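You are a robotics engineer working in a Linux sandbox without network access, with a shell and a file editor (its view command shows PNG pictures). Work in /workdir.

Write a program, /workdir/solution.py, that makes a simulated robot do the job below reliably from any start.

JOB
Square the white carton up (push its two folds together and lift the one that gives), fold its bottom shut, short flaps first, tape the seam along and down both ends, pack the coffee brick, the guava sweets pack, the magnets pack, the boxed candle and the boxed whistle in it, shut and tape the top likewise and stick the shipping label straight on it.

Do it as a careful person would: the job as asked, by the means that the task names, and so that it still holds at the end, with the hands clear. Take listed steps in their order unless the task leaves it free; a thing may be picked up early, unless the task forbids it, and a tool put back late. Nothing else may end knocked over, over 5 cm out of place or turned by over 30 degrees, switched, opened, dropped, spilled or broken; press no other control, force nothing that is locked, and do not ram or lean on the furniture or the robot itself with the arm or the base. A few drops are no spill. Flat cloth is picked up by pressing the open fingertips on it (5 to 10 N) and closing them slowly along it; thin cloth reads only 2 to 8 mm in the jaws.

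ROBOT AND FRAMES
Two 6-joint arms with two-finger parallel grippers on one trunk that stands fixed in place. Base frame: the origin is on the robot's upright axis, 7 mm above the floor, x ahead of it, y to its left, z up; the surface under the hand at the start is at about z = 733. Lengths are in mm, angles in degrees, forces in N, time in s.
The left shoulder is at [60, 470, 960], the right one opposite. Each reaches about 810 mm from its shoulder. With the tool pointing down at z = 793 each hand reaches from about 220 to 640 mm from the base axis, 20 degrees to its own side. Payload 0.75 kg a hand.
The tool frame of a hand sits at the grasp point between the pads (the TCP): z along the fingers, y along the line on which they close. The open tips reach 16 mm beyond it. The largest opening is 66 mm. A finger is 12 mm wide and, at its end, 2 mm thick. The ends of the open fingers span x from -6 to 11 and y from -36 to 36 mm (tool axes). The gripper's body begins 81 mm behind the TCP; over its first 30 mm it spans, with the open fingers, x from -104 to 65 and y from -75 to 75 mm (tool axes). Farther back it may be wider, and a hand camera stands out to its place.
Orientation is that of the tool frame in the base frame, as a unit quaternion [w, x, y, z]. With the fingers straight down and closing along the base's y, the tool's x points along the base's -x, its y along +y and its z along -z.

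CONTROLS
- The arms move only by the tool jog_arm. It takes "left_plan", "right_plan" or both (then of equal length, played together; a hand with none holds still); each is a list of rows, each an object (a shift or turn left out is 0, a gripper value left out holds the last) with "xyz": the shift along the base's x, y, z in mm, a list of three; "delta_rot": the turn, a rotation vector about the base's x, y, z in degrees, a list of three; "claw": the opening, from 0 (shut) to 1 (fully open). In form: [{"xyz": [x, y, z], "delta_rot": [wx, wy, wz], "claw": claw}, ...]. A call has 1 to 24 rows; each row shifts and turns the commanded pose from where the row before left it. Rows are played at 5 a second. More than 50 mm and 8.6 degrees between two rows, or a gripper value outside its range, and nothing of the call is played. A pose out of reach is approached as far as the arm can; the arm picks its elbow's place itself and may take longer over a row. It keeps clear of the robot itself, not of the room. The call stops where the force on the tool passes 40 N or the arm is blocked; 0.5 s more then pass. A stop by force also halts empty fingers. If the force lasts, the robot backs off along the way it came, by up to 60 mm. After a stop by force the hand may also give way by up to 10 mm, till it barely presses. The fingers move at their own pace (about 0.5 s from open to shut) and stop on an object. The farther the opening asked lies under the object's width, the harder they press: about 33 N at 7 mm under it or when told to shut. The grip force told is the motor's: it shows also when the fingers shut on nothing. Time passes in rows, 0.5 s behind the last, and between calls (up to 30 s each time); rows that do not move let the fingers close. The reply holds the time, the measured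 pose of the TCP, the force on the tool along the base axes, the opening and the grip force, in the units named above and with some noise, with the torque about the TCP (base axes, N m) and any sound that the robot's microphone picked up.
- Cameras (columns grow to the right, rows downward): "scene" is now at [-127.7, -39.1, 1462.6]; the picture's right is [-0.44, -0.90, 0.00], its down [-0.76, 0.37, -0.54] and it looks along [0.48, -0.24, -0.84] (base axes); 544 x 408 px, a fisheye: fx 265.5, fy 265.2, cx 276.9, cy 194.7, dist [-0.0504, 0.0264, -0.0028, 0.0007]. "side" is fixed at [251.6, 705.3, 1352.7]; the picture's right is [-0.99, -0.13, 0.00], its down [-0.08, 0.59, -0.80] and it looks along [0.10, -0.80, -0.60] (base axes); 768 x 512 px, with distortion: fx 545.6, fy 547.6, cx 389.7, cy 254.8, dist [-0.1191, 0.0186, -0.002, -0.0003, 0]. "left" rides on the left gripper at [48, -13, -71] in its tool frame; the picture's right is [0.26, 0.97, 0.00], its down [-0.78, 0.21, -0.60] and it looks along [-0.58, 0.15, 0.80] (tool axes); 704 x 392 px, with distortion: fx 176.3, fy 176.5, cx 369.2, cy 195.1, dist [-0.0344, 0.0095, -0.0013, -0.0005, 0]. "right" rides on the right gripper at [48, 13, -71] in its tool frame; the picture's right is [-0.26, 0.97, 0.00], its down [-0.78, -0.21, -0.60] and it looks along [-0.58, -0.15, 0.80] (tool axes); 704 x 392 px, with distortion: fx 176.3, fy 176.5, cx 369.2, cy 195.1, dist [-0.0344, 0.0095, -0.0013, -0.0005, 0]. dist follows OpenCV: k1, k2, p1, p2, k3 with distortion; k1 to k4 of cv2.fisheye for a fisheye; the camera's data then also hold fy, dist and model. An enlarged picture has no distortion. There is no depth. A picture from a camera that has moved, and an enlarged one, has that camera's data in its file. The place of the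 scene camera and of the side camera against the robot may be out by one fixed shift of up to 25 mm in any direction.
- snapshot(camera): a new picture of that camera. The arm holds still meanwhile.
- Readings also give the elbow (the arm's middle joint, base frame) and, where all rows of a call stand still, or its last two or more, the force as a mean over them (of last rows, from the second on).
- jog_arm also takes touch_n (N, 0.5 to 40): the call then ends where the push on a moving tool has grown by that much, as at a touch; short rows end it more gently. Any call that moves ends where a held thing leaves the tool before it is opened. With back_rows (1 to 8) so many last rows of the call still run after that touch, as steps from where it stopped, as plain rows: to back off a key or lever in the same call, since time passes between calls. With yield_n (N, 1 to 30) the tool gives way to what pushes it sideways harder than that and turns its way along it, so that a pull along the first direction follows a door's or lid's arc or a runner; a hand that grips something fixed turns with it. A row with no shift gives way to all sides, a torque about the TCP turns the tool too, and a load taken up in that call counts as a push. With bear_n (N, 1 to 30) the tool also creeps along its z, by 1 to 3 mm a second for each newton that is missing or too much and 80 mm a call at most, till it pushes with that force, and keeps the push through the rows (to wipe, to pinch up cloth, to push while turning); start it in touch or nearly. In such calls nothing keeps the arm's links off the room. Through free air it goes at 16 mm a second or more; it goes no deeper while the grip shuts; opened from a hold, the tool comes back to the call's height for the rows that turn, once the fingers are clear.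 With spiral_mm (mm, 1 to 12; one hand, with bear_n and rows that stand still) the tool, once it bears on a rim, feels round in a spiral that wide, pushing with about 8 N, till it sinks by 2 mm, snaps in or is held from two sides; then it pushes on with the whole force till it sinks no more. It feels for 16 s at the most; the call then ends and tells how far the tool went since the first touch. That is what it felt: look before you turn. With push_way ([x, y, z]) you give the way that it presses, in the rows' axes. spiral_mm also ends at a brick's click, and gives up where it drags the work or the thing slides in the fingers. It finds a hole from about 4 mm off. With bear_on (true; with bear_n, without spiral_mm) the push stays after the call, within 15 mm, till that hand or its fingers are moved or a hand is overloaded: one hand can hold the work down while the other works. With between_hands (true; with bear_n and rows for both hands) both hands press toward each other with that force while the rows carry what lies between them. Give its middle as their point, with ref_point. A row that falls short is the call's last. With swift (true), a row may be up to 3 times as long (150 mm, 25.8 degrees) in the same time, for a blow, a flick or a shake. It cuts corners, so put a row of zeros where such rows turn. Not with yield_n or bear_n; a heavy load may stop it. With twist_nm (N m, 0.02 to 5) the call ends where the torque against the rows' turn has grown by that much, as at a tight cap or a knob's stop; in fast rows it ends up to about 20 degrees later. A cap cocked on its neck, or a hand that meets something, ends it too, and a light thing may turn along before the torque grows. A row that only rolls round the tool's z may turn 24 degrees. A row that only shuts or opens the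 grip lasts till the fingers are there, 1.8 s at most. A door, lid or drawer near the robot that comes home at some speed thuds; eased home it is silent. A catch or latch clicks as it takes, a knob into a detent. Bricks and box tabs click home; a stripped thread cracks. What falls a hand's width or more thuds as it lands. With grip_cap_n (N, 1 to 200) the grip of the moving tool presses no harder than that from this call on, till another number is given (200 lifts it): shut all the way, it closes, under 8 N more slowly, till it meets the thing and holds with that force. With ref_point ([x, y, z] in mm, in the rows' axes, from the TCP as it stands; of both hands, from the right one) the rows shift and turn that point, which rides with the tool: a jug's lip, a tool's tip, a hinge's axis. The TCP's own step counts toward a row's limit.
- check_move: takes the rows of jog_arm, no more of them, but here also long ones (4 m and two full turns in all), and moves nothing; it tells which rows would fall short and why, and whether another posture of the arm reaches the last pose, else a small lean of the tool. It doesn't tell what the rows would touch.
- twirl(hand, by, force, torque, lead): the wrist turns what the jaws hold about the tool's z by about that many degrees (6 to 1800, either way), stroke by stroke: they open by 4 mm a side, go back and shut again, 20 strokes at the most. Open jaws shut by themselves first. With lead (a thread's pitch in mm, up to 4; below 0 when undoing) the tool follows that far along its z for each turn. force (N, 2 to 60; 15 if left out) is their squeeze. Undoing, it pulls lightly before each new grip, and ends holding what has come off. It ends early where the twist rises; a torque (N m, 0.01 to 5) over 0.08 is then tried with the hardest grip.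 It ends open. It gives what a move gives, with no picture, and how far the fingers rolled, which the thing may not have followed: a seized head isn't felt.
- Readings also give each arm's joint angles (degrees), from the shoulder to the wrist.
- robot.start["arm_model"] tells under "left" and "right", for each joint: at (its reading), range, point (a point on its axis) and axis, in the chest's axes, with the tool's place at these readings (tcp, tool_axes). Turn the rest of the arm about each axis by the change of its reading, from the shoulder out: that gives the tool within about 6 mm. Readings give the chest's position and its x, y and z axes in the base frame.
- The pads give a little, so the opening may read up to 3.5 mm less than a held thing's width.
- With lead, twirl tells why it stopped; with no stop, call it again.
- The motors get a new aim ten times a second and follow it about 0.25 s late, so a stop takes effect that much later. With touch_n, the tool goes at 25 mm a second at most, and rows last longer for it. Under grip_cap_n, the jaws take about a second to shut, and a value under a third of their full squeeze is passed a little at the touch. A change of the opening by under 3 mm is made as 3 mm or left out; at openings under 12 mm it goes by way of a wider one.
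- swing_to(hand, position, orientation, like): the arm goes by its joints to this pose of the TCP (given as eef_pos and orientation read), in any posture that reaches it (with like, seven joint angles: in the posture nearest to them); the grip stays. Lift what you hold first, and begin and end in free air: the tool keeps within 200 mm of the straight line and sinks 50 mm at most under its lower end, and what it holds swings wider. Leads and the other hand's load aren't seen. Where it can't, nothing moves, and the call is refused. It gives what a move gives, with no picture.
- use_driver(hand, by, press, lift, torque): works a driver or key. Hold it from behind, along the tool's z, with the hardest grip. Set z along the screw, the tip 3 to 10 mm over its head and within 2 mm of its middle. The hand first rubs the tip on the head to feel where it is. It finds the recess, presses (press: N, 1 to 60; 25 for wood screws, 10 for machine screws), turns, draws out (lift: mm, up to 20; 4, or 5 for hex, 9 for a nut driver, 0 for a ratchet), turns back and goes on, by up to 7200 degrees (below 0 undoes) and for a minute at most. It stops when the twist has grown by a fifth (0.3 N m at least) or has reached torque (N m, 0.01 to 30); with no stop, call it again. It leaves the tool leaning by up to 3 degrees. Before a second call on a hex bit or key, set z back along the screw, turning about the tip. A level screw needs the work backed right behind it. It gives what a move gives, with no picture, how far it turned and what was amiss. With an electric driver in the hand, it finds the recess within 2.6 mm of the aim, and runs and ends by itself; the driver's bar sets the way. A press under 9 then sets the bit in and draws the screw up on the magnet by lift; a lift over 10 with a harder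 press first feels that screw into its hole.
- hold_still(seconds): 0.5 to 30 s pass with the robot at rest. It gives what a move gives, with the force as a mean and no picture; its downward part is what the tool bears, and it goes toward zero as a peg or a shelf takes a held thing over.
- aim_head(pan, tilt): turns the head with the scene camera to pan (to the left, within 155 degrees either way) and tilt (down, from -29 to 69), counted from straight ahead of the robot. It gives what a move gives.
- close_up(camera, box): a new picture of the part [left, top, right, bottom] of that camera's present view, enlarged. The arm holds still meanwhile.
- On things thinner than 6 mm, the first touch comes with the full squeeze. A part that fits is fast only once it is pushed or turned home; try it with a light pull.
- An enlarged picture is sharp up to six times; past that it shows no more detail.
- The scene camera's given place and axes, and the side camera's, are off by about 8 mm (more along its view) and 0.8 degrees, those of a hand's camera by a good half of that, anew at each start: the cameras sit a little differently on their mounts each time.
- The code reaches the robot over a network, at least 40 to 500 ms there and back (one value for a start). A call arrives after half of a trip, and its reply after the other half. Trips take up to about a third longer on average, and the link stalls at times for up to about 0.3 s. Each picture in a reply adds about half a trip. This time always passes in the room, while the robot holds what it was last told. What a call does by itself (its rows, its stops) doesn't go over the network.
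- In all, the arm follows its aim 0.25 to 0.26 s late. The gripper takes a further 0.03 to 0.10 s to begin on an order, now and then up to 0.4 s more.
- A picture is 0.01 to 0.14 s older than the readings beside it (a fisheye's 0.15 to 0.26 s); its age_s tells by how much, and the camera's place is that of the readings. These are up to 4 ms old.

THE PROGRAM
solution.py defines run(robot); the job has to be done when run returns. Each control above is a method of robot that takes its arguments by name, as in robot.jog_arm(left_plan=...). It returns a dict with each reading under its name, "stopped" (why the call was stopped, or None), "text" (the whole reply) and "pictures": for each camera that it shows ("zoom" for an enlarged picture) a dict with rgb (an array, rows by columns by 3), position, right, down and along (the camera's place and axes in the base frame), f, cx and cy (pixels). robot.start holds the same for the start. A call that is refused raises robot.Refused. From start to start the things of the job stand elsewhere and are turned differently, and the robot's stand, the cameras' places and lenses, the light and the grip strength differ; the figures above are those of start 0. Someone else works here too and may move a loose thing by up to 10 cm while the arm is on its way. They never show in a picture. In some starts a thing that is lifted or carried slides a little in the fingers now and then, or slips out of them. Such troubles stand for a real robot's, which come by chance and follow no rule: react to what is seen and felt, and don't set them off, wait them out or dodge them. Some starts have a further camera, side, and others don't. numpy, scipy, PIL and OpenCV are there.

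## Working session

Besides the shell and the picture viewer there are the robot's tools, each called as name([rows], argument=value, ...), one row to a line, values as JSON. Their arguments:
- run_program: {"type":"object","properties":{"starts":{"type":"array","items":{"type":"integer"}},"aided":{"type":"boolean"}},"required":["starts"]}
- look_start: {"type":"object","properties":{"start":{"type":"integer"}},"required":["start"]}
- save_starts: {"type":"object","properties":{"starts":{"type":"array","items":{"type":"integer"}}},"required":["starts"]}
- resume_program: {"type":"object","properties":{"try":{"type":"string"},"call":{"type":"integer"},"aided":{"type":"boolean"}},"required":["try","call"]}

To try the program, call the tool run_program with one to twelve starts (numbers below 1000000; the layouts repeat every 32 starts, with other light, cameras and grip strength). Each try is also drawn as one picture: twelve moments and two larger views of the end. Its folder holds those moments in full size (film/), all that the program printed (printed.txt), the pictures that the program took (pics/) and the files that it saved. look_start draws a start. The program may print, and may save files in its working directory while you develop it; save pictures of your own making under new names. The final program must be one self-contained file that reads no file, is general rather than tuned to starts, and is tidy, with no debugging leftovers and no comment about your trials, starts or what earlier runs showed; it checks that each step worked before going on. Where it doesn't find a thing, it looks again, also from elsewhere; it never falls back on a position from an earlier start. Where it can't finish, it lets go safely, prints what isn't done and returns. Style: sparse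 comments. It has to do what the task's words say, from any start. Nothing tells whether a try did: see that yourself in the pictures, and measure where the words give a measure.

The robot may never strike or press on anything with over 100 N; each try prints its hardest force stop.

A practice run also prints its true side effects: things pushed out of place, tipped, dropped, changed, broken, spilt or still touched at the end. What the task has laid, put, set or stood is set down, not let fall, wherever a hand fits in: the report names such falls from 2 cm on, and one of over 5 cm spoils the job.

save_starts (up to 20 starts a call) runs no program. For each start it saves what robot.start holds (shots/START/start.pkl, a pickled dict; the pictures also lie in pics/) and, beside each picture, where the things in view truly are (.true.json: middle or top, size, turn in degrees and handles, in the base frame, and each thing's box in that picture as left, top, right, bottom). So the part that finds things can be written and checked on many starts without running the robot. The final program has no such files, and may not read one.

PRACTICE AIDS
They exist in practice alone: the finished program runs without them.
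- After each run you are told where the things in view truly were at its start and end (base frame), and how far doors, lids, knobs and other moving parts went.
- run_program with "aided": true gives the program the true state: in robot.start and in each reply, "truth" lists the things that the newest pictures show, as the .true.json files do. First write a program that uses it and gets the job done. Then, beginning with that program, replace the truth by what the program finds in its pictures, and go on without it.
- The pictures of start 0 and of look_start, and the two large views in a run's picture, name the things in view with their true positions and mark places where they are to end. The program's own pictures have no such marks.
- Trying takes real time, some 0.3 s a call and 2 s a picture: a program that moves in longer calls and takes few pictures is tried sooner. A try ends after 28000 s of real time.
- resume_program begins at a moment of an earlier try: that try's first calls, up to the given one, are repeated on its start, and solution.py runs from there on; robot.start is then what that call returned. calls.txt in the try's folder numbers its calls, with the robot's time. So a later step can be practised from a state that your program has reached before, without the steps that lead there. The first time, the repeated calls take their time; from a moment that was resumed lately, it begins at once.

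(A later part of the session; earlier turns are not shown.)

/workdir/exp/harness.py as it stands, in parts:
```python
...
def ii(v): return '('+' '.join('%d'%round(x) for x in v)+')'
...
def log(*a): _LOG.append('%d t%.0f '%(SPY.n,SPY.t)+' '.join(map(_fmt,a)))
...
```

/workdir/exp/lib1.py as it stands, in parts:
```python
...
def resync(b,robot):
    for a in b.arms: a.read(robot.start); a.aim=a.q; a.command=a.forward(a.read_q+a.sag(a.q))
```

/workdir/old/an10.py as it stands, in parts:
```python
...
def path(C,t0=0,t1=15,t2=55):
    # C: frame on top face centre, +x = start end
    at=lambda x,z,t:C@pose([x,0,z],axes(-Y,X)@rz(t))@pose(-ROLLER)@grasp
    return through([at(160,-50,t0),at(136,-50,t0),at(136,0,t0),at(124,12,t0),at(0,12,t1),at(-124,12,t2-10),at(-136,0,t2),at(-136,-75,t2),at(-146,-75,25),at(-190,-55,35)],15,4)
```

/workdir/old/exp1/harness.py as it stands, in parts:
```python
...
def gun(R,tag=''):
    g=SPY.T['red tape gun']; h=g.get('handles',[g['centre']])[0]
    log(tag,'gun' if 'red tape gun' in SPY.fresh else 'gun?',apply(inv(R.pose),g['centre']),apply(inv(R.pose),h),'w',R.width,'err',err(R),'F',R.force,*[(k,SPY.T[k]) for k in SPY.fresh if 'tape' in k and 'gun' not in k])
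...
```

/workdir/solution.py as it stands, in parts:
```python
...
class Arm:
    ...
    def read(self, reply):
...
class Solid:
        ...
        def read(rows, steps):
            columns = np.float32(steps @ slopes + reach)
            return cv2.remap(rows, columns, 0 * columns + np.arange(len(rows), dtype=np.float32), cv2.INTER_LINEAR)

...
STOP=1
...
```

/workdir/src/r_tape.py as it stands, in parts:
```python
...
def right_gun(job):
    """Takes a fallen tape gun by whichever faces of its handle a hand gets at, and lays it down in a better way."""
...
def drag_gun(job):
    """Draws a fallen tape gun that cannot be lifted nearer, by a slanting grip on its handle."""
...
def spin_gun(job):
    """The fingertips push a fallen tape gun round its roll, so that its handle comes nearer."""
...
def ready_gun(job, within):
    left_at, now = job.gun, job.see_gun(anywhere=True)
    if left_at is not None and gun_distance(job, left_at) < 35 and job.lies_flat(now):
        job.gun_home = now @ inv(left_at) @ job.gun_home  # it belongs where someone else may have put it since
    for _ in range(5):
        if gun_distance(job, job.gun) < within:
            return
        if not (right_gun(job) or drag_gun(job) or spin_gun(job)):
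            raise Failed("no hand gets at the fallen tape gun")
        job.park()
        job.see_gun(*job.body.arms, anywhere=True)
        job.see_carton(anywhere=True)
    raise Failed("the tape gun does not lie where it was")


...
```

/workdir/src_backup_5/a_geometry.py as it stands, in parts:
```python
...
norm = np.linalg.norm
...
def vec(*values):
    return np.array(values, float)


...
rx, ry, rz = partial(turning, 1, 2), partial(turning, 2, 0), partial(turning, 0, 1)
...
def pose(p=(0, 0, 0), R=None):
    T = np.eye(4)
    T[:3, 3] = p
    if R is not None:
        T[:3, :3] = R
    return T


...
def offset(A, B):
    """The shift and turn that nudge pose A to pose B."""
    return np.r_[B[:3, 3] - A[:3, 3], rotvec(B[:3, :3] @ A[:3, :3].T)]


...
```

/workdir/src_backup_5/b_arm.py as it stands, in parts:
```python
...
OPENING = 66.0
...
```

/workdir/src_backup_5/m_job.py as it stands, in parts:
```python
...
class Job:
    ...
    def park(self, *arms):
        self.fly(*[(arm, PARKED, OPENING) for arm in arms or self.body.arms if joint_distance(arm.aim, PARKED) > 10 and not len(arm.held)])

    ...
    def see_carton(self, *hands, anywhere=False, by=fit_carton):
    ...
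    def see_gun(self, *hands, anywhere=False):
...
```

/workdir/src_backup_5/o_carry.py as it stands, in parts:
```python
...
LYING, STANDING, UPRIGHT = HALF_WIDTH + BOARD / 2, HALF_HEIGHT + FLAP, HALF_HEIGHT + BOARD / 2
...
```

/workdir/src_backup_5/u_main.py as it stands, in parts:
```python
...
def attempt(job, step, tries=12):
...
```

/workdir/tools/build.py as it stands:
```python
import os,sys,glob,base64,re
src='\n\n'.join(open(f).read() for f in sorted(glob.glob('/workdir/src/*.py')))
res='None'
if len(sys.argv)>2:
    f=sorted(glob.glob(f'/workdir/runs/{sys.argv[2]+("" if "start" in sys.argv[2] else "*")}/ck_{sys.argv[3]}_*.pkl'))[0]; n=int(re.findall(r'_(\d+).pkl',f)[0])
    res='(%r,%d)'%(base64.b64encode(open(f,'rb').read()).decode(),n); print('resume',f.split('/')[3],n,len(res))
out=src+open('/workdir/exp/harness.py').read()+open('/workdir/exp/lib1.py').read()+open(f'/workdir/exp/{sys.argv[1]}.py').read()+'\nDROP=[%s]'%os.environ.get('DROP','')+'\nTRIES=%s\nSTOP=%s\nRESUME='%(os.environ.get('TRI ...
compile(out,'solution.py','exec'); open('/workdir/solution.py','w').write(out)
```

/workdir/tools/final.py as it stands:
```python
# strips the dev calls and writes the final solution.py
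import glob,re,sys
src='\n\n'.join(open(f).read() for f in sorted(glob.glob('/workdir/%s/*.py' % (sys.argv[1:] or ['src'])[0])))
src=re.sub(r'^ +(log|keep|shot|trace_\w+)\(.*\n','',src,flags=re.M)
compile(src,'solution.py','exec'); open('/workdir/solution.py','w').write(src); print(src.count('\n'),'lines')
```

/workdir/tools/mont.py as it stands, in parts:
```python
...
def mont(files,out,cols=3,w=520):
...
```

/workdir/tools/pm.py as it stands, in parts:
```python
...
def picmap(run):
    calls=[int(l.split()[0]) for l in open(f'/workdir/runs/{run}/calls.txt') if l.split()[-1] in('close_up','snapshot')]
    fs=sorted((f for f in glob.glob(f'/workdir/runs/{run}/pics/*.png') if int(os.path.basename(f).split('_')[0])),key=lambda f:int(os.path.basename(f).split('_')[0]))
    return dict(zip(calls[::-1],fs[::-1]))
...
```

run_program(starts=[267], aided=true)

```text
start 267: the program ran to its end; ended at 84 s after 44 calls; force stops 0; side effects: none; picture: runs/143_start267/film.png
truly, at the start (base frame, mm): white carton middle [361.0, -50.0, 735.0], turned -87.0 degrees; coffee brick middle [264.0, 232.0, 751.0], turned 108.0 degrees; white carton inside top [317.0, -52.0, 822.0], turned -87.0 degrees; guava sweets pack middle [381.0, 145.0, 748.0], turned -125.0 degrees; magnets pack middle [593.0, -33.0, 745.0], turned 29.0 degrees; boxed candle middle [530.0, 261.0, 752.0], turned -11.0 degrees; boxed whistle middle [581.0, -148.0, 750.0], turned -122.0 degrees; shipping label middle [586.0, -265.0, 809.0], turned -87.0 degrees; white carton back wall middle [369.0, -220.0, 745.0], turned to 178.0 degrees (shut 90.0, open 0.0); white carton back top flap middle [463.0, -215.0, 745.0], turned to 0.0 degrees (shut 90.0, open 0.0); white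 carton right wall middle [371.0, -255.0, 738.0], turned to 2.0 degrees (shut 90.0, open 0.0); white carton back bottom flap middle [275.0, -224.0, 745.0], turned to 0.0 degrees (shut 90.0, open 0.0); white carton right top flap middle [461.0, -251.0, 738.0], turned to -0.0 degrees (shut 90.0, open 0.0); white carton right bottom flap middle [281.0, -259.0, 738.0], turned to -0.0 degrees (shut 90.0, open 0.0); white carton front top flap middle [455.0, -46.0, 735.0], turned to 0.0 degrees (shut 90.0, open 0.0); white carton left wall middle [360.0, -15.0, 742.0], turned to 2.0 degrees (shut 90.0, open 0.0)
truly, at the end (base frame, mm): white carton middle [361.0, -50.0, 735.0], turned -87.0 degrees; coffee brick middle [264.0, 232.0, 751.0], turned 108.0 degrees; white carton inside top [317.0, -52.0, 822.0], turned -87.0 degrees; guava sweets pack middle [381.0, 145.0, 748.0], turned -125.0 degrees; magnets pack middle [593.0, -33.0, 745.0], turned 29.0 degrees; boxed candle middle [530.0, 261.0, 752.0], turned -11.0 degrees; boxed whistle middle [581.0, -148.0, 750.0], turned -122.0 degrees; shipping label middle [586.0, -265.0, 809.0], turned -87.0 degrees; red tape gun middle [420.0, -479.0, 762.0], turned 13.0 degrees; white carton right bottom flap middle [281.0, -259.0, 738.0], turned to -0.0 degrees (shut 90.0, open 0.0); white carton right wall middle [371.0, -255.0, 738.0], turned to 2.0 degrees (shut 90.0, open 0.0); white carton back bottom flap middle [275.0, -224.0, 745.0], turned to 0.0 degrees (shut 90.0, open 0.0)
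truly, parts that move: white carton back wall turns from 90 (shut) to 0 (open) degrees: 178 at the start, 178 to 178 on the way, 178 at the end; white carton back top flap turns from 90 (shut) to 0 (open) degrees: 0 at the start, 0 to 0 on the way, 0 at the end; white carton right wall turns from 90 (shut) to 0 (open) degrees: 2 at the start, 2 to 2 on the way, 2 at the end; white carton back bottom flap turns from 90 (shut) to 0 (open) degrees: 0 at the start, 0 to 0 on the way, 0 at the end; white carton right top flap turns from 90 (shut) to 0 (open) degrees: -0 at the start, -0 to -0 on the way, -0 at the end; white carton right bottom flap turns from 90 (shut) to 0 (open) degrees: -0 at the start, -0 to -0 on the way, -0 at the end; white carton front top flap turns from 90 (shut) to 0 (open) degrees: 0 at the start, 0 to 0 on the way, 0 at the end; white carton left wall turns from 90 (shut) to 0 (open) degrees: 2 at the start, 2 to 2 on the way, 2 at the end
```

```bash
cd /workdir && python3 - <<'E'
import sys; sys.path.insert(0,'tools'); from sub import *
sub('src/r_tape.py','''        if not (right_gun(job) or drag_gun(job) or spin_gun(job)):
''','''        too_far_to_lift = min(norm((job.gun[:3, 3] - arm.shoulder)[:2]) for arm in job.body.arms) > 600
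        remedies = (drag_gun, right_gun, spin_gun) if too_far_to_lift else (right_gun, drag_gun, spin_gun)
        if not any(remedy(job) for remedy in remedies):
''')
sub('src/r_tape.py','''    for _ in range(5):
        if gun_distance''','''    for _ in range(6):
        if gun_distance''')
E
cat > exp/e7.py <<'E'
def main(robot,st):
    b,job,k=st; resync(b,robot)
    for a in b.arms: a.opening=OPENING
    job.skew=2; job.upper=vec(89,52,89,52); job.lower=np.zeros(4); job.carton=pose([382,-181,job.table+STANDING],rz(107)); job.things={}; job.overview=[]
    job.gun=pose([700,-637,job.table],rz(90)); job.see_carton(); job.see_gun(anywhere=True); log('GUN',ii(offset(job.gun_home,job.gun)))
    if STOP==2:
        spin_gun(job); job.park(); job.see_gun(*b.arms,anywhere=True); log('GUN',ii(offset(job.gun_home,job.gun)))
    attempt(job,lambda j:ready_gun(j,35),3); log('GUN',ii(offset(job.gun_home,job.gun)))
E
STOP=1 python3 tools/build.py e7 143_start267 survey
```

```text
resume 143_start267 44 29571
```

resume_program(try="142_start267", call=367, aided=true)

```text
start 267: the program ran to its end; ended at 698 s after 39 calls; force stops 0; side effects: none; picture: runs/144_start267/film.png
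truly, at the start (base frame, mm): white carton middle [361.0, -50.0, 735.0], turned -87.0 degrees; coffee brick middle [264.0, 232.0, 751.0], turned 108.0 degrees; white carton inside top [317.0, -52.0, 822.0], turned -87.0 degrees; guava sweets pack middle [381.0, 145.0, 748.0], turned -125.0 degrees; magnets pack middle [593.0, -33.0, 745.0], turned 29.0 degrees; boxed candle middle [530.0, 261.0, 752.0], turned -11.0 degrees; boxed whistle middle [581.0, -148.0, 750.0], turned -122.0 degrees; shipping label middle [586.0, -265.0, 809.0], turned -87.0 degrees; white carton back wall middle [369.0, -220.0, 745.0], turned to 178.0 degrees (shut 90.0, open 0.0); white carton back top flap middle [463.0, -215.0, 745.0], turned to 0.0 degrees (shut 90.0, open 0.0); white carton right wall middle [371.0, -255.0, 738.0], turned to 2.0 degrees (shut 90.0, open 0.0); white carton back bottom flap middle [275.0, -224.0, 745.0], turned to 0.0 degrees (shut 90.0, open 0.0); white carton right top flap middle [461.0, -251.0, 738.0], turned to -0.0 degrees (shut 90.0, open 0.0); white carton right bottom flap middle [281.0, -259.0, 738.0], turned to -0.0 degrees (shut 90.0, open 0.0); white carton front top flap middle [455.0, -46.0, 735.0], turned to 0.0 degrees (shut 90.0, open 0.0); white carton left wall middle [360.0, -15.0, 742.0], turned to 2.0 degrees (shut 90.0, open 0.0)
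truly, at the end (base frame, mm): white carton middle [298.0, -203.0, 870.0], turned -73.0 degrees; coffee brick middle [264.0, 232.0, 751.0], turned 108.0 degrees; white carton inside top [382.0, -178.0, 914.0], turned -73.0 degrees; guava sweets pack middle [514.0, 397.0, 748.0], turned 165.0 degrees; magnets pack middle [393.0, 368.0, 745.0], turned 165.0 degrees; boxed candle middle [530.0, 261.0, 752.0], turned -11.0 degrees; boxed whistle middle [319.0, 413.0, 750.0], turned -15.0 degrees; shipping label middle [586.0, -265.0, 809.0], turned -87.0 degrees; white carton right bottom flap middle [407.0, -256.0, 917.0], turned to 88.9 degrees (shut 90.0, open 0.0); white carton right wall middle [417.0, -298.0, 870.0], turned to 87.7 degrees (shut 90.0, open 0.0); white carton front bottom flap middle [331.0, -193.0, 947.0], turned to 52.4 degrees (shut 90.0, open 0.0); red tape gun middle [421.0, -478.0, 762.0], turned 13.0 degrees; white carton back bottom flap middle [434.0, -169.0, 947.0], turned to 52.8 degrees (shut 90.0, open 0.0); white carton right top flap middle [417.0, -298.0, 780.0], turned to -0.2 degrees (shut 90.0, open 0.0); white carton left bottom flap middle [359.0, -106.0, 917.0], turned to 88.9 degrees (shut 90.0, open 0.0); white carton front top flap middle [298.0, -203.0, 776.0], turned to -0.1 degrees (shut 90.0, open 0.0)
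truly, parts that move: white carton back wall turns from 90 (shut) to 0 (open) degrees: 178 at the start, 85.4 to 178 on the way, 92.3 at the end; white carton back top flap turns from 90 (shut) to 0 (open) degrees: 0 at the start, 0 to 2.2 on the way, 1.6 at the end; white carton right wall turns from 90 (shut) to 0 (open) degrees: 2 at the start, 2 to 94.6 on the way, 87.7 at the end; white carton back bottom flap turns from 90 (shut) to 0 (open) degrees: 0 at the start, -1 to 90.3 on the way, 52.8 at the end; white carton right top flap turns from 90 (shut) to 0 (open) degrees: -0 at the start, -0.2 to -0 on the way, -0.2 at the end; white carton right bottom flap turns from 90 (shut) to 0 (open) degrees: -0 at the start, -0 to 124.4 on the way, 88.9 at the end; white carton front top flap turns from 90 (shut) to 0 (open) degrees: 0 at the start, -0.3 to 0.7 on the way, -0.1 at the end; white carton left wall turns from 90 (shut) to 0 (open) degrees: 2 at the start, 2 to 94.6 on the way, 87.7 at the end
```

```bash
cd /workdir && grep -E "GUN|gun|TROUBLE|stopped" runs/144_start267/log.txt | grep -v see_gun | cut -c1-170; STOP=2 python3 tools/build.py e7 143_start267 survey
```

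```text
46 t624 GUN (286 -149 0 0 0 81)
47 t624 drag gun right [-71.3 143.2   0. ] (-60, 0, 25, 180, -40)
66 t657 plan gun right (-60, 0, 0, 0, -15) (220 -5 0 0 0 76) (0 0 1 0 0 0)
83 t696 GUN (0 0 0 0 0 0)
resume 143_start267 44 29571
```

resume_program(try="142_start267", call=367, aided=true)

```text
start 267: the program ran to its end; ended at 723 s after 49 calls; force stops 0; side effects: none; picture: runs/145_start267/film.png
truly, at the start (base frame, mm): white carton middle [361.0, -50.0, 735.0], turned -87.0 degrees; coffee brick middle [264.0, 232.0, 751.0], turned 108.0 degrees; white carton inside top [317.0, -52.0, 822.0], turned -87.0 degrees; guava sweets pack middle [381.0, 145.0, 748.0], turned -125.0 degrees; magnets pack middle [593.0, -33.0, 745.0], turned 29.0 degrees; boxed candle middle [530.0, 261.0, 752.0], turned -11.0 degrees; boxed whistle middle [581.0, -148.0, 750.0], turned -122.0 degrees; shipping label middle [586.0, -265.0, 809.0], turned -87.0 degrees; white carton back wall middle [369.0, -220.0, 745.0], turned to 178.0 degrees (shut 90.0, open 0.0); white carton back top flap middle [463.0, -215.0, 745.0], turned to 0.0 degrees (shut 90.0, open 0.0); white carton right wall middle [371.0, -255.0, 738.0], turned to 2.0 degrees (shut 90.0, open 0.0); white carton back bottom flap middle [275.0, -224.0, 745.0], turned to 0.0 degrees (shut 90.0, open 0.0); white carton right top flap middle [461.0, -251.0, 738.0], turned to -0.0 degrees (shut 90.0, open 0.0); white carton right bottom flap middle [281.0, -259.0, 738.0], turned to -0.0 degrees (shut 90.0, open 0.0); white carton front top flap middle [455.0, -46.0, 735.0], turned to 0.0 degrees (shut 90.0, open 0.0); white carton left wall middle [360.0, -15.0, 742.0], turned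 to 2.0 degrees (shut 90.0, open 0.0)
truly, at the end (base frame, mm): white carton middle [298.0, -203.0, 870.0], turned -73.0 degrees; coffee brick middle [264.0, 232.0, 751.0], turned 108.0 degrees; white carton inside top [382.0, -178.0, 914.0], turned -73.0 degrees; guava sweets pack middle [514.0, 397.0, 748.0], turned 165.0 degrees; magnets pack middle [393.0, 368.0, 745.0], turned 165.0 degrees; boxed candle middle [530.0, 261.0, 752.0], turned -11.0 degrees; boxed whistle middle [319.0, 413.0, 750.0], turned -15.0 degrees; shipping label middle [586.0, -265.0, 809.0], turned -87.0 degrees; white carton right bottom flap middle [407.0, -256.0, 917.0], turned to 88.9 degrees (shut 90.0, open 0.0); white carton right wall middle [417.0, -298.0, 870.0], turned to 87.7 degrees (shut 90.0, open 0.0); white carton front bottom flap middle [331.0, -193.0, 947.0], turned to 52.4 degrees (shut 90.0, open 0.0); red tape gun middle [420.0, -479.0, 762.0], turned 13.0 degrees; white carton back bottom flap middle [434.0, -169.0, 947.0], turned to 52.8 degrees (shut 90.0, open 0.0); white carton right top flap middle [417.0, -298.0, 780.0], turned to -0.2 degrees (shut 90.0, open 0.0); white carton left bottom flap middle [359.0, -106.0, 917.0], turned to 88.9 degrees (shut 90.0, open 0.0); white carton front top flap middle [298.0, -203.0, 776.0], turned to -0.1 degrees (shut 90.0, open 0.0)
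truly, parts that move: white carton back wall turns from 90 (shut) to 0 (open) degrees: 178 at the start, 92.3 to 178 on the way, 92.3 at the end; white carton back top flap turns from 90 (shut) to 0 (open) degrees: 0 at the start, 0 to 1.6 on the way, 1.6 at the end; white carton right wall turns from 90 (shut) to 0 (open) degrees: 2 at the start, 2 to 87.7 on the way, 87.7 at the end; white carton back bottom flap turns from 90 (shut) to 0 (open) degrees: 0 at the start, 0 to 52.8 on the way, 52.8 at the end; white carton right top flap turns from 90 (shut) to 0 (open) degrees: -0 at the start, -0.2 to -0 on the way, -0.2 at the end; white carton right bottom flap turns from 90 (shut) to 0 (open) degrees: -0 at the start, -0 to 88.9 on the way, 88.9 at the end; white carton front top flap turns from 90 (shut) to 0 (open) degrees: 0 at the start, -0.1 to 0 on the way, -0.1 at the end; white carton left wall turns from 90 (shut) to 0 (open) degrees: 2 at the start, 2 to 2 on the way, 2 at the end
```

```bash
cd /workdir && grep -E "GUN|gun|TROUBLE|stopped" runs/145_start267/log.txt | grep -v see_gun | cut -c1-170; python3 - <<'E'
import sys,json,cv2
sys.path.insert(0,'tools'); from pm import picmap; from mont import mont
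out=[]
for s,c in (264,151),(264,173),(264,196),(264,689):
    run=f'142_start{s}'; m=picmap(run); L=[l.split() for l in open(f'runs/{run}/calls.txt')]
    print(s,c,' '.join(l[0]+l[-1][:2] for l in L if c-12<=int(l[0])<=c+4))
    for k in sorted(k for k in m if k<c)[-1:]+sorted(k for k in m if k>c)[:1]:
        im=cv2.resize(cv2.imread(m[k]),(360,290)); cv2.putText(im,f'{s} {k}',(4,20),0,.6,(0,255,255),2); out.append(im)
mont(out,'view/m.png',4,360)
E
```

```text
46 t624 GUN (286 -149 0 0 0 81)
46 t624 rake gun right -30 [141. -52.  29.] (32, 20, 0)
58 t651 GUN (291 -171 0 0 0 63)
59 t651 drag gun right [-154.5   41.8    0. ] (-60, 0, 25, 180, -40)
74 t679 plan gun right (-60, 0, 0, 0, -15) (180 -122 -1 0 0 63) (0 0 1 0 0 0)
93 t721 GUN (-1 0 0 0 0 0)
264 151 139jo 140jo 141jo 142cl 143sn 144jo 145cl 146jo 147jo 148jo 149jo 150jo 151ho 152jo 153jo 154jo 155jo
264 173 161cl 162cl 163cl 164cl 165cl 166jo 167cl 168jo 169jo 170jo 171jo 172jo 173ho 174jo 175jo 176jo 177jo
264 196 184cl 185cl 186cl 187cl 188jo 189cl 190jo 191jo 192jo 193jo 194jo 195jo 196ho 197jo 198jo 199jo 200jo
264 689 677jo 678jo 679jo 680jo 681jo 682jo 683jo 684jo 685jo 686jo 687jo 688jo 689ho 690jo 691jo 692jo 693jo
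```

View /workdir/view/m.png

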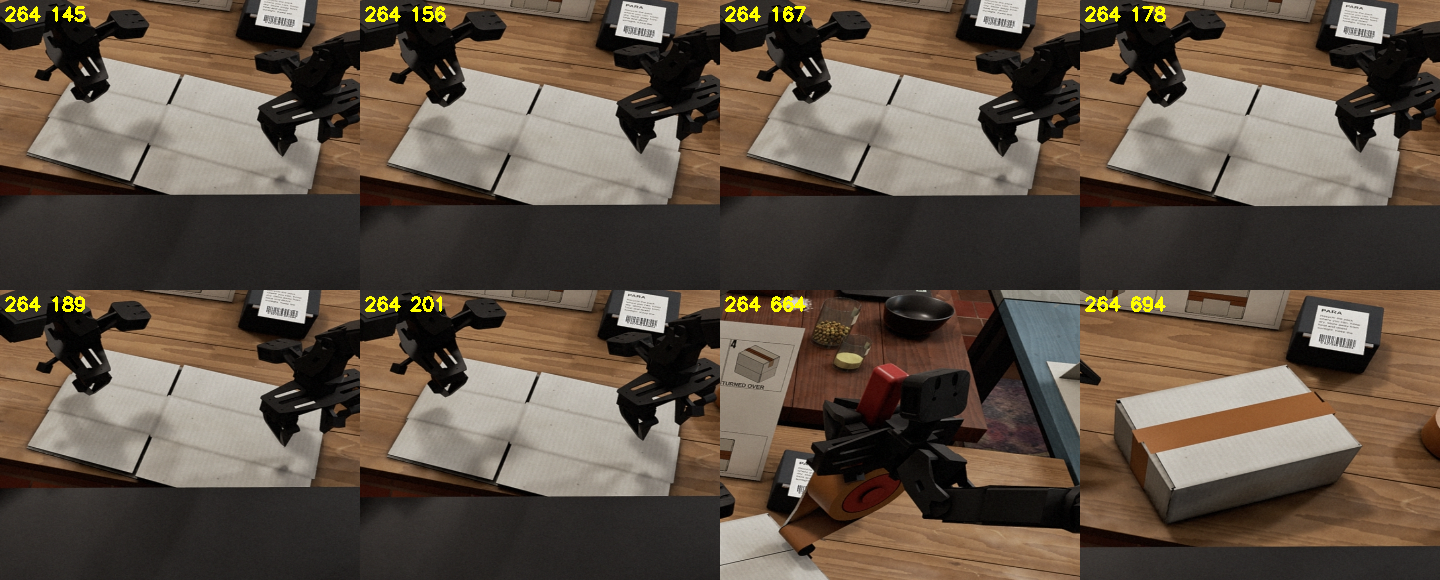

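```bash
cd /workdir && python3 tools/final.py && cp solution.py final_v6.py && wc -l solution.py && diff final_v5.py final_v6.py
```

```text
2918 lines
2918 solution.py
2036a2037,2049
> def fallen_grip(x, roll, slant, turn, lean=0):
>     return pose([x, -17, 29], rx(roll + lean) @ ry(slant) @ rz(turn) @ rx(180)) @ pose([-3.5, 0, 0])
> 
> 
> def grasp_handle(body, arm, at):
>     body.line(arm, backed(at, 70), backed(at, 35), step=15)
>     body.settle(arm)
>     body.line(arm, at, step=6, learn=False)
>     body.grip(arm, 0, grip_cap_n=200)
>     if not 15 < arm.width < 40:
>         raise Failed("the tape gun's handle is not in the fingers")
> 
> 
2041,2043d2053
<     def grip(x, roll, slant, turn, lean=0):
<         return pose([x, -17, 29], rx(roll + lean) @ ry(slant) @ rz(turn) @ rx(180)) @ pose([-3.5, 0, 0])
< 
2045c2055
<         T = gun @ grip(*hold)
---
>         T = gun @ fallen_grip(*hold)
2057d2066
<         raise Failed("no hand gets at the fallen tape gun")
2059c2068,2071
<     rest, arm, hold, q = next(plans())
---
>     plan = next(plans(), None)
>     if plan is None:
>         return False
>     rest, arm, hold, q = plan
2062,2069c2074,2076
<     before, at, over = way(job.see_gun(arm), *hold)
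<     body.line(arm, before, backed(at, 35), step=15)
<     body.settle(arm)
<     body.line(arm, at, step=6, learn=False)
<     body.grip(arm, 0, grip_cap_n=200)
<     if not 15 < arm.width < 40:
<         raise Failed("the tape gun's handle is not in the fingers")
<     T, job.gun = grip(*hold[:4]), None
---
>     _, at, over = way(job.see_gun(arm), *hold)
>     grasp_handle(body, arm, at)
>     T, job.gun = fallen_grip(*hold[:4]), None
2079a2087,2151
>     return True
> 
> 
> def gun_fits(job, T):
>     centres = apply(T, GUN_SPHERES[:, :3])
>     return gaps(centres, GUN_SPHERES[:, 3], job.room("tape gun")[1:]).min() > 0 and job.inland(centres[6:12]).mean() > 25
> 
> 
> def drag_gun(job):
>     """Draws a fallen tape gun that cannot be lifted nearer, by a slanting grip on its handle."""
>     body, boxes = job.body, job.room("tape gun")
> 
>     def way(gun, by, *hold):
>         T = backed(gun @ fallen_grip(*hold), abs(hold[-1]) / 5)
>         return [backed(T, 70), T, shifted(T, by), backed(shifted(T, by), 70)]
> 
>     choices = (-60, -110), range(0, 360, 90), (0, -25, 25, -45, 45, -62, 62), (0, 180), (0, -15, 15, -28, 28, -40, 40)
>     for length, aside, arm in itertools.product((160, 80), (0, 25, -25, 50, -50), body.arms):
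>         inward = (arm.shoulder - job.gun[:3, 3]) * [1, 1, 0]
>         by = rz(aside) @ unit(inward) * length
>         if norm(inward) < 520 or not all(gun_fits(job, shifted(job.gun, by * part)) for part in (0.5, 1)):
>             continue
>         ways = [w for w in ranked(arm, partial(way, job.gun, by), choices, boxes, 50) if w[0] > -3]
>         if ways:
>             _, hold, q = max(ways, key=lambda w: min(w[0], 6) - abs(w[1][-1]) / 5 + w[1][0] / 20)
>             job.park(body.other(arm))
>             job.fly((arm, q, 50))
>             _, at, there, clear = way(job.see_gun(arm), by, *hold)
>             grasp_handle(body, arm, at)
>             body.line(arm, there, step=6, learn=False)
>             job.gun = shifted(job.gun, by)
>             body.grip(arm, 50)
>             body.line(arm, clear, step=12)
>             return True
>     return False
> 
> 
> def spin_gun(job):
>     """The fingertips push a fallen tape gun round its roll, so that its handle comes nearer."""
>     body, boxes, hub = job.body, job.room("tape gun"), apply(job.gun, [36, 8, 29])
>     own = [(job.gun @ pose(middle), vec(*size)) for middle, size in (GUN_BOXES[0], ((36, 8, 29), (96, 96, 54)), (ROLLER, (28, 28, 58)))]
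> 
>     def spun(by):
>         return pose(hub, rz(by)) @ pose(-hub) @ job.gun
> 
>     def way(arm, by, part, behind, pitch, aside, turn):
>         arc = [apply(spun(angle), part) * [1, 1, 0] + (job.table + 26) * Z for angle in np.sign(by) * np.linspace(-behind, abs(by) - 8, 5)]
>         poses = [fingertip(tips, pointing(heading(tips - arm.shoulder) + aside, pitch, turn)) for tips in arc]
>         return [shifted(poses[0], 70 * Z), *poses, shifted(poses[-1], 70 * Z)]
> 
>     def stretch(by):
>         return min(norm(apply(spun(by), GUN_BOXES[0][0]) - arm.shoulder) for arm in body.arms)
> 
>     turns = [by for by in (30, -30, 50, -50, 75, -75) if stretch(by) < stretch(0) - 10 and gun_fits(job, spun(by / 2)) and gun_fits(job, spun(by))]
>     for by, part, arm, behind in itertools.product(sorted(turns, key=stretch), ((-70, -17, 29), ROLLER), body.arms, (20, 32)):
>         path = partial(way, arm, by, part, behind)
>         for score, choice, q in ranked(arm, path, [(75, 55, 42, 32, 24), (0, -20, 20), (0, 180)], boxes, 0):
>             if score > -3 and ease(arm, arm.track(through(path(*choice)[:2]), q), own, 0) > 0:
>                 job.park(body.other(arm))
>                 job.fly((arm, q, 0))
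>                 body.settle(arm)
>                 body.line(arm, *path(*choice)[1:], step=6, learn=False)
>                 job.gun = spun(by)
>                 return True
>     return False
2086c2158
<     for _ in range(5):
---
>     for _ in range(6):
2089c2161,2164
<         right_gun(job)
---
>         too_far_to_lift = min(norm((job.gun[:3, 3] - arm.shoulder)[:2]) for arm in job.body.arms) > 600
>         remedies = (drag_gun, right_gun, spin_gun) if too_far_to_lift else (right_gun, drag_gun, spin_gun)
>         if not any(remedy(job) for remedy in remedies):
>             raise Failed("no hand gets at the fallen tape gun")
```

```bash
cd /workdir && cat tools/final.py && ls && ls src tools
```

```text
# strips the dev calls and writes the final solution.py
import glob,re,sys
src='\n\n'.join(open(f).read() for f in sorted(glob.glob('/workdir/%s/*.py' % (sys.argv[1:] or ['src'])[0])))
src=re.sub(r'^ +(log|keep|shot|trace_\w+)\(.*\n','',src,flags=re.M)
compile(src,'solution.py','exec'); open('/workdir/solution.py','w').write(src); print(src.count('\n'),'lines')
exp
final_v1.py
final_v2.py
final_v3.py
final_v4.py
final_v5.py
final_v6.py
old
pics
runs
shots
solution.py
src
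src_backup_1
src_backup_2
src_backup_3
src_backup_4
src_backup_5
start0
tools
view
src:
a_geometry.py
b_arm.py
c_camera.py
d_calib.py
e_room.py
f_fit.py
g_sight.py
l_places.py
m_job.py
n_square.py
o_carry.py
p_flaps.py
r_tape.py
s_pack.py
t_label.py
u_main.py

tools:
audit.py
build.py
cal.py
carry.py
cerr.py
d.sh
dry.py
dryall.py
ends.py
fake.py
fallen.py
final.py
fmap.py
fric.py
fromck.py
g.py
g2.py
g267.py
gmc.py
gpick.py
kp.py
l.sh
lab.py
last.sh
lay.py
layouts.py
load.py
mkjobs.py
mont.py
multi.sh
pm.py
ratio.py
s.sh
seam.py
skew.py
skew2.py
slidetest.py
snap.py
stands.py
sub.py
t.sh
tail.py
tail2.py
top.py
tr.py
truth.py
vis.py
wall1.py
wall2.py
wmap.py
```

```bash
cd /workdir && (python3 -m pyflakes solution.py 2>/dev/null || echo "no pyflakes"); grep -nE "truth|open\(|pickle|\blog\(|keep\(|shot\(|trace_|imwrite|TODO|start [0-9]" solution.py; python3 - <<'E'
import ast,re
s=open('/workdir/solution.py').read()
t=ast.parse(s)
names=set()
for n in ast.walk(t):
    if isinstance(n,(ast.FunctionDef,ast.ClassDef)): names.add(n.name)
for n in t.body:
    if isinstance(n,ast.Assign):
        for tg in n.targets:
            for m in ast.walk(tg):
                if isinstance(m,ast.Name): names.add(m.id)
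    if isinstance(n,(ast.Import,ast.ImportFrom)):
        for a in n.names: names.add((a.asname or a.name).split('.')[0])
print([n for n in names if len(re.findall(r'\b'+n+r'\b',s))<2])
E
grep -c '#' solution.py; tail -60 solution.py
```

```text
no pyflakes
426:    def snapshot(self, camera):
544:    light = np.log(view.astype(np.float32).sum(2) + 10)
659:    body.snapshot("scene")
668:            picture = body.snapshot(arm.name)
989:    light = np.log(strips + 0.15)
1371:        picture = body.snapshot(camera) if wide else body.close_up(camera, points)
['map_coordinates', 'run']
34
STEPS = {"find the things": survey, "make room": make_room, "square the carton up": open_carton, "stand it up": stand_up,
         "fold its bottom shut": shut_flaps, "tape its bottom": tape_seam, "turn it over": turn_over, "pack it": fill,
         "fold its top shut": shut_flaps, "tape its top": tape_seam, "stick the label on": stick_label, "put the tape gun back": tidy_up}


def let_go(job):
    """Frees the hands that hold nothing aloft, and backs them off."""
    body = job.body
    body.call("hold_still", seconds=1)
    for arm in body.arms:
        if arm.opening > 0 or arm.width < 6 and (job.label_grip is None or job.label_laid):
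            arm.held, arm.load, arm.bends = Arm.held, None, Arm.bends
        if not len(arm.held) and joint_distance(arm.aim, PARKED) > 10:
            body.grip(arm, 55 if 1 < arm.width < 6 else min(arm.width + 12, OPENING))
            any(succeeds(partial(body.line, arm, T, step=12)) for T in (backed(arm.target, 60), shifted(arm.target, 60 * Z)))


def recover(job):
    let_go(job)
    with suppress(Failed):
        job.see_carton(by=fit_flaps)
    if job.carried and len(job.carried[1].held):
        put(job, *job.carried, job.things[job.carried[0]][0], 70)
    job.carried = None
    job.park()
    job.look_round()


def attempt(job, step, tries=12):
    for k in range(tries):
        job.leeway = 14 if k % 3 == 2 else np.inf  # how far off its place the carton may stay
        try:
            if k:
                recover(job)
            if k % 4 == 3:  # a fresh grip may do better
                return_gun(job)
            return step(job)
        except Exception:
            if k == tries - 1:
                raise


def give_up(job):
    for action in (recover, return_gun, let_go, Job.park):
        with suppress(Exception):
            action(job)


def run(robot):
    job, to_do = None, list(STEPS)
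    try:
        body = Body(robot)
        job = Job(body, calibrate(body))
        while to_do:
            attempt(job, STEPS[to_do[0]])
            del to_do[0]
    except Exception as trouble:
        if job:
            give_up(job)
        print(f"Not done: {', '.join(to_do)} ({trouble}).")
```

run_program(starts=[267,274,275,276,277,278,279,280,281,282,283,284])

```text
start 267: the program ran to its end; ended at 1338 s after 654 calls; force stops 0; side effects: none; picture: runs/146_start267/film.png
truly, at the start (base frame, mm): white carton middle [361.0, -50.0, 735.0], turned -87.0 degrees; coffee brick middle [264.0, 232.0, 751.0], turned 108.0 degrees; white carton inside top [317.0, -52.0, 822.0], turned -87.0 degrees; guava sweets pack middle [381.0, 145.0, 748.0], turned -125.0 degrees; magnets pack middle [593.0, -33.0, 745.0], turned 29.0 degrees; boxed candle middle [530.0, 261.0, 752.0], turned -11.0 degrees; boxed whistle middle [581.0, -148.0, 750.0], turned -122.0 degrees; shipping label middle [586.0, -265.0, 809.0], turned -87.0 degrees; white carton back wall middle [369.0, -220.0, 745.0], turned to 178.0 degrees (shut 90.0, open 0.0); white carton back top flap middle [463.0, -215.0, 745.0], turned to 0.0 degrees (shut 90.0, open 0.0); white carton right wall middle [371.0, -255.0, 738.0], turned to 2.0 degrees (shut 90.0, open 0.0); white carton back bottom flap middle [275.0, -224.0, 745.0], turned to 0.0 degrees (shut 90.0, open 0.0); white carton right top flap middle [461.0, -251.0, 738.0], turned to -0.0 degrees (shut 90.0, open 0.0); white carton right bottom flap middle [281.0, -259.0, 738.0], turned to -0.0 degrees (shut 90.0, open 0.0); white carton front top flap middle [455.0, -46.0, 735.0], turned to 0.0 degrees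 (shut 90.0, open 0.0); white carton left wall middle [360.0, -15.0, 742.0], turned to 2.0 degrees (shut 90.0, open 0.0)
truly, at the end (base frame, mm): white carton middle [450.0, -55.0, 786.0], turned -73.0 degrees; coffee brick middle [383.0, -17.0, 758.0], turned -73.0 degrees; white carton inside top [367.0, -80.0, 741.0], turned -73.0 degrees; guava sweets pack middle [417.0, -122.0, 755.0], turned -73.0 degrees; magnets pack middle [385.0, -19.0, 788.0], turned 107.0 degrees; boxed candle middle [316.0, -41.0, 759.0], turned -72.0 degrees; boxed whistle middle [347.0, -135.0, 757.0], turned 107.0 degrees; shipping label middle [332.0, -96.0, 838.0], turned 18.0 degrees; red tape gun middle [429.0, -480.0, 762.0], turned 13.0 degrees; white carton right top flap middle [390.0, -159.0, 833.0], turned to 90.0 degrees (shut 90.0, open 0.0); white carton right wall middle [404.0, -200.0, 786.0], turned to 87.7 degrees (shut 90.0, open 0.0)
truly, parts that move: white carton back wall turns from 90 (shut) to 0 (open) degrees: 178 at the start, 84.7 to 178 on the way, 92.3 at the end; white carton back top flap turns from 90 (shut) to 0 (open) degrees: 0 at the start, -0.3 to 90.3 on the way, 90.2 at the end; white carton right wall turns from 90 (shut) to 0 (open) degrees: 2 at the start, 2 to 95.3 on the way, 87.7 at the end; white carton back bottom flap turns from 90 (shut) to 0 (open) degrees: 0 at the start, -1.1 to 90.3 on the way, 90 at the end; white carton right top flap turns from 90 (shut) to 0 (open) degrees: -0 at the start, -2.5 to 122.9 on the way, 90 at the end; white carton right bottom flap turns from 90 (shut) to 0 (open) degrees: -0 at the start, -0 to 123.8 on the way, 89.7 at the end; white carton front top flap turns from 90 (shut) to 0 (open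) degrees: 0 at the start, -1.4 to 90.3 on the way, 90.1 at the end; white carton left wall turns from 90 (shut) to 0 (open) degrees: 2 at the start, 2 to 95.3 on the way, 87.7 at the end

start 274: the program ran to its end; ended at 1309 s after 653 calls; force stops 0; side effects: none; picture: runs/146_start274/film.png
truly, at the start (base frame, mm): white carton middle [432.0, 31.0, 746.0], turned -105.0 degrees; coffee brick middle [331.0, 232.0, 763.0], turned -75.0 degrees; white carton inside top [389.0, 42.0, 833.0], turned -105.0 degrees; guava sweets pack middle [440.0, 255.0, 760.0], turned -36.0 degrees; magnets pack middle [611.0, 369.0, 757.0], turned -166.0 degrees; boxed candle middle [541.0, 236.0, 764.0], turned 93.0 degrees; boxed whistle middle [656.0, 101.0, 762.0], turned -35.0 degrees; shipping label middle [645.0, -156.0, 820.0], turned -94.0 degrees; white carton back bottom flap middle [298.0, -109.0, 756.0], turned to 0.0 degrees (shut 90.0, open 0.0); white carton left bottom flap middle [355.0, 88.0, 753.0], turned to 0.0 degrees (shut 90.0, open 0.0); white carton right bottom flap middle [293.0, -144.0, 749.0], turned to -0.0 degrees (shut 90.0, open 0.0); white carton back wall middle [389.0, -134.0, 756.0], turned to 178.0 degrees (shut 90.0, open 0.0); white carton left wall middle [442.0, 64.0, 753.0], turned to 2.0 degrees (shut 90.0, open 0.0); white carton right wall middle [380.0, -168.0, 749.0], turned to 2.0 degrees (shut 90.0, open 0.0); white carton front bottom flap middle [342.0, 55.0, 746.0], turned to 0.0 degrees (shut 90.0, open 0.0); white carton left top flap middle [528.0, 41.0, 753.0], turned to 0.0 degrees (shut 90.0, open 0.0)
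truly, at the end (base frame, mm): white carton middle [459.0, 41.0, 797.0], turned -67.0 degrees; coffee brick middle [388.0, 73.0, 770.0], turned 114.0 degrees; white carton inside top [379.0, 8.0, 752.0], turned -67.0 degrees; guava sweets pack middle [438.0, -30.0, 767.0], turned 113.0 degrees; magnets pack middle [390.0, 70.0, 800.0], turned -67.0 degrees; boxed candle middle [324.0, 41.0, 771.0], turned -66.0 degrees; boxed whistle middle [365.0, -45.0, 769.0], turned -57.0 degrees; shipping label middle [347.0, -10.0, 850.0], turned 23.0 degrees; red tape gun middle [544.0, -439.0, 774.0], turned -5.0 degrees
truly, parts that move: white carton back bottom flap turns from 90 (shut) to 0 (open) degrees: 0 at the start, -1.4 to 90.3 on the way, 90 at the end; white carton left bottom flap turns from 90 (shut) to 0 (open) degrees: 0 at the start, 0 to 93.8 on the way, 89.7 at the end; white carton right bottom flap turns from 90 (shut) to 0 (open) degrees: -0 at the start, -0 to 124.4 on the way, 89.7 at the end; white carton back wall turns from 90 (shut) to 0 (open) degrees: 178 at the start, 83.5 to 178 on the way, 92.3 at the end; white carton left wall turns from 90 (shut) to 0 (open) degrees: 2 at the start, 2 to 96.5 on the way, 87.7 at the end; white carton right wall turns from 90 (shut) to 0 (open) degrees: 2 at the start, 2 to 96.5 on the way, 87.7 at the end; white carton front bottom flap turns from 90 (shut) to 0 (open) degrees: 0 at the start, -2.4 to 90.3 on the way, 90 at the end; white carton left top flap turns from 90 (shut) to 0 (open) degrees: 0 at the start, 0 to 94.9 on the way, 89.9 at the end

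start 275: the program ran to its end; ended at 1170 s after 602 calls; force stops 1, the hardest at 40 N; side effects: none; picture: runs/146_start275/film.png
truly, at the start (base frame, mm): white carton middle [434.0, 76.0, 745.0], turned -78.0 degrees; coffee brick middle [260.0, 247.0, 761.0], turned -95.0 degrees; white carton inside top [390.0, 67.0, 831.0], turned -78.0 degrees; guava sweets pack middle [376.0, 397.0, 758.0], turned 126.0 degrees; magnets pack middle [559.0, 414.0, 755.0], turned 133.0 degrees; boxed candle middle [474.0, 308.0, 762.0], turned 11.0 degrees; boxed whistle middle [365.0, 280.0, 760.0], turned -151.0 degrees; shipping label middle [674.0, -162.0, 818.0], turned -71.0 degrees; white carton front bottom flap middle [342.0, 56.0, 745.0], turned to 0.0 degrees (shut 90.0, open 0.0); white carton left bottom flap middle [338.0, 92.0, 751.0], turned to 0.0 degrees (shut 90.0, open 0.0); white carton back bottom flap middle [378.0, -110.0, 754.0], turned to 0.0 degrees (shut 90.0, open 0.0); white carton right bottom flap middle [389.0, -143.0, 748.0], turned to -0.0 degrees (shut 90.0, open 0.0); white carton left wall middle [426.0, 111.0, 751.0], turned to 2.0 degrees (shut 90.0, open 0.0); white carton back wall middle [470.0, -90.0, 754.0], turned to 178.0 degrees (shut 90.0, open 0.0); white carton left top flap middle [514.0, 130.0, 751.0], turned to 0.0 degrees (shut 90.0, open 0.0); white carton front top flap middle [525.0, 96.0, 745.0], turned to 0.0 degrees (shut 90.0, open 0.0)
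truly, at the end (base frame, mm): white carton middle [436.0, 31.0, 795.0], turned -77.0 degrees; coffee brick middle [377.0, 75.0, 768.0], turned 106.0 degrees; white carton inside top [351.0, 11.0, 751.0], turned -77.0 degrees; guava sweets pack middle [398.0, -36.0, 765.0], turned -78.0 degrees; magnets pack middle [369.0, 70.0, 798.0], turned 101.0 degrees; boxed candle middle [302.0, 57.0, 769.0], turned -79.0 degrees; boxed whistle middle [323.0, -35.0, 767.0], turned -77.0 degrees; shipping label middle [315.0, -1.0, 848.0], turned 13.0 degrees; red tape gun middle [437.0, -350.0, 772.0], turned 19.0 degrees
truly, parts that move: white carton front bottom flap turns from 90 (shut) to 0 (open) degrees: 0 at the start, -1.8 to 90.3 on the way, 90 at the end; white carton left bottom flap turns from 90 (shut) to 0 (open) degrees: 0 at the start, 0 to 94.7 on the way, 89.7 at the end; white carton back bottom flap turns from 90 (shut) to 0 (open) degrees: 0 at the start, -1.1 to 90.3 on the way, 90 at the end; white carton right bottom flap turns from 90 (shut) to 0 (open) degrees: -0 at the start, -0.1 to 125 on the way, 89.7 at the end; white carton left wall turns from 90 (shut) to 0 (open) degrees: 2 at the start, 2 to 97.3 on the way, 89.1 at the end; white carton back wall turns from 90 (shut) to 0 (open) degrees: 178 at the start, 82.7 to 178 on the way, 90.9 at the end; white carton left top flap turns from 90 (shut) to 0 (open) degrees: 0 at the start, 0 to 91.1 on the way, 90 at the end; white carton front top flap turns from 90 (shut) to 0 (open) degrees: 0 at the start, -1.2 to 90.3 on the way, 90.2 at the end

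start 276: the program ran to its end; ended at 1306 s after 630 calls; force stops 0; side effects: none; picture: runs/146_start276/film.png
truly, at the start (base frame, mm): white carton middle [378.0, 31.0, 745.0], turned -87.0 degrees; coffee brick middle [221.0, 313.0, 761.0], turned -93.0 degrees; white carton inside top [333.0, 28.0, 832.0], turned -87.0 degrees; guava sweets pack middle [391.0, 402.0, 758.0], turned 105.0 degrees; magnets pack middle [347.0, 297.0, 755.0], turned -7.0 degrees; boxed candle middle [566.0, 318.0, 762.0], turned -45.0 degrees; boxed whistle middle [580.0, 218.0, 760.0], turned -71.0 degrees; shipping label middle [600.0, -158.0, 819.0], turned -68.0 degrees; white carton left wall middle [376.0, 66.0, 752.0], turned to 2.0 degrees (shut 90.0, open 0.0); white carton front bottom flap middle [284.0, 26.0, 745.0], turned to 0.0 degrees (shut 90.0, open 0.0); white carton left bottom flap middle [286.0, 61.0, 752.0], turned to 0.0 degrees (shut 90.0, open 0.0); white carton back wall middle [387.0, -139.0, 755.0], turned to 178.0 degrees (shut 90.0, open 0.0); white carton back bottom flap middle [293.0, -144.0, 755.0], turned to 0.0 degrees (shut 90.0, open 0.0); white carton front top flap middle [472.0, 36.0, 745.0], turned to 0.0 degrees (shut 90.0, open 0.0); white carton left top flap middle [466.0, 71.0, 752.0], turned to 0.0 degrees (shut 90.0, open 0.0); white carton back top flap middle [481.0, -134.0, 755.0], turned to 0.0 degrees (shut 90.0, open 0.0)
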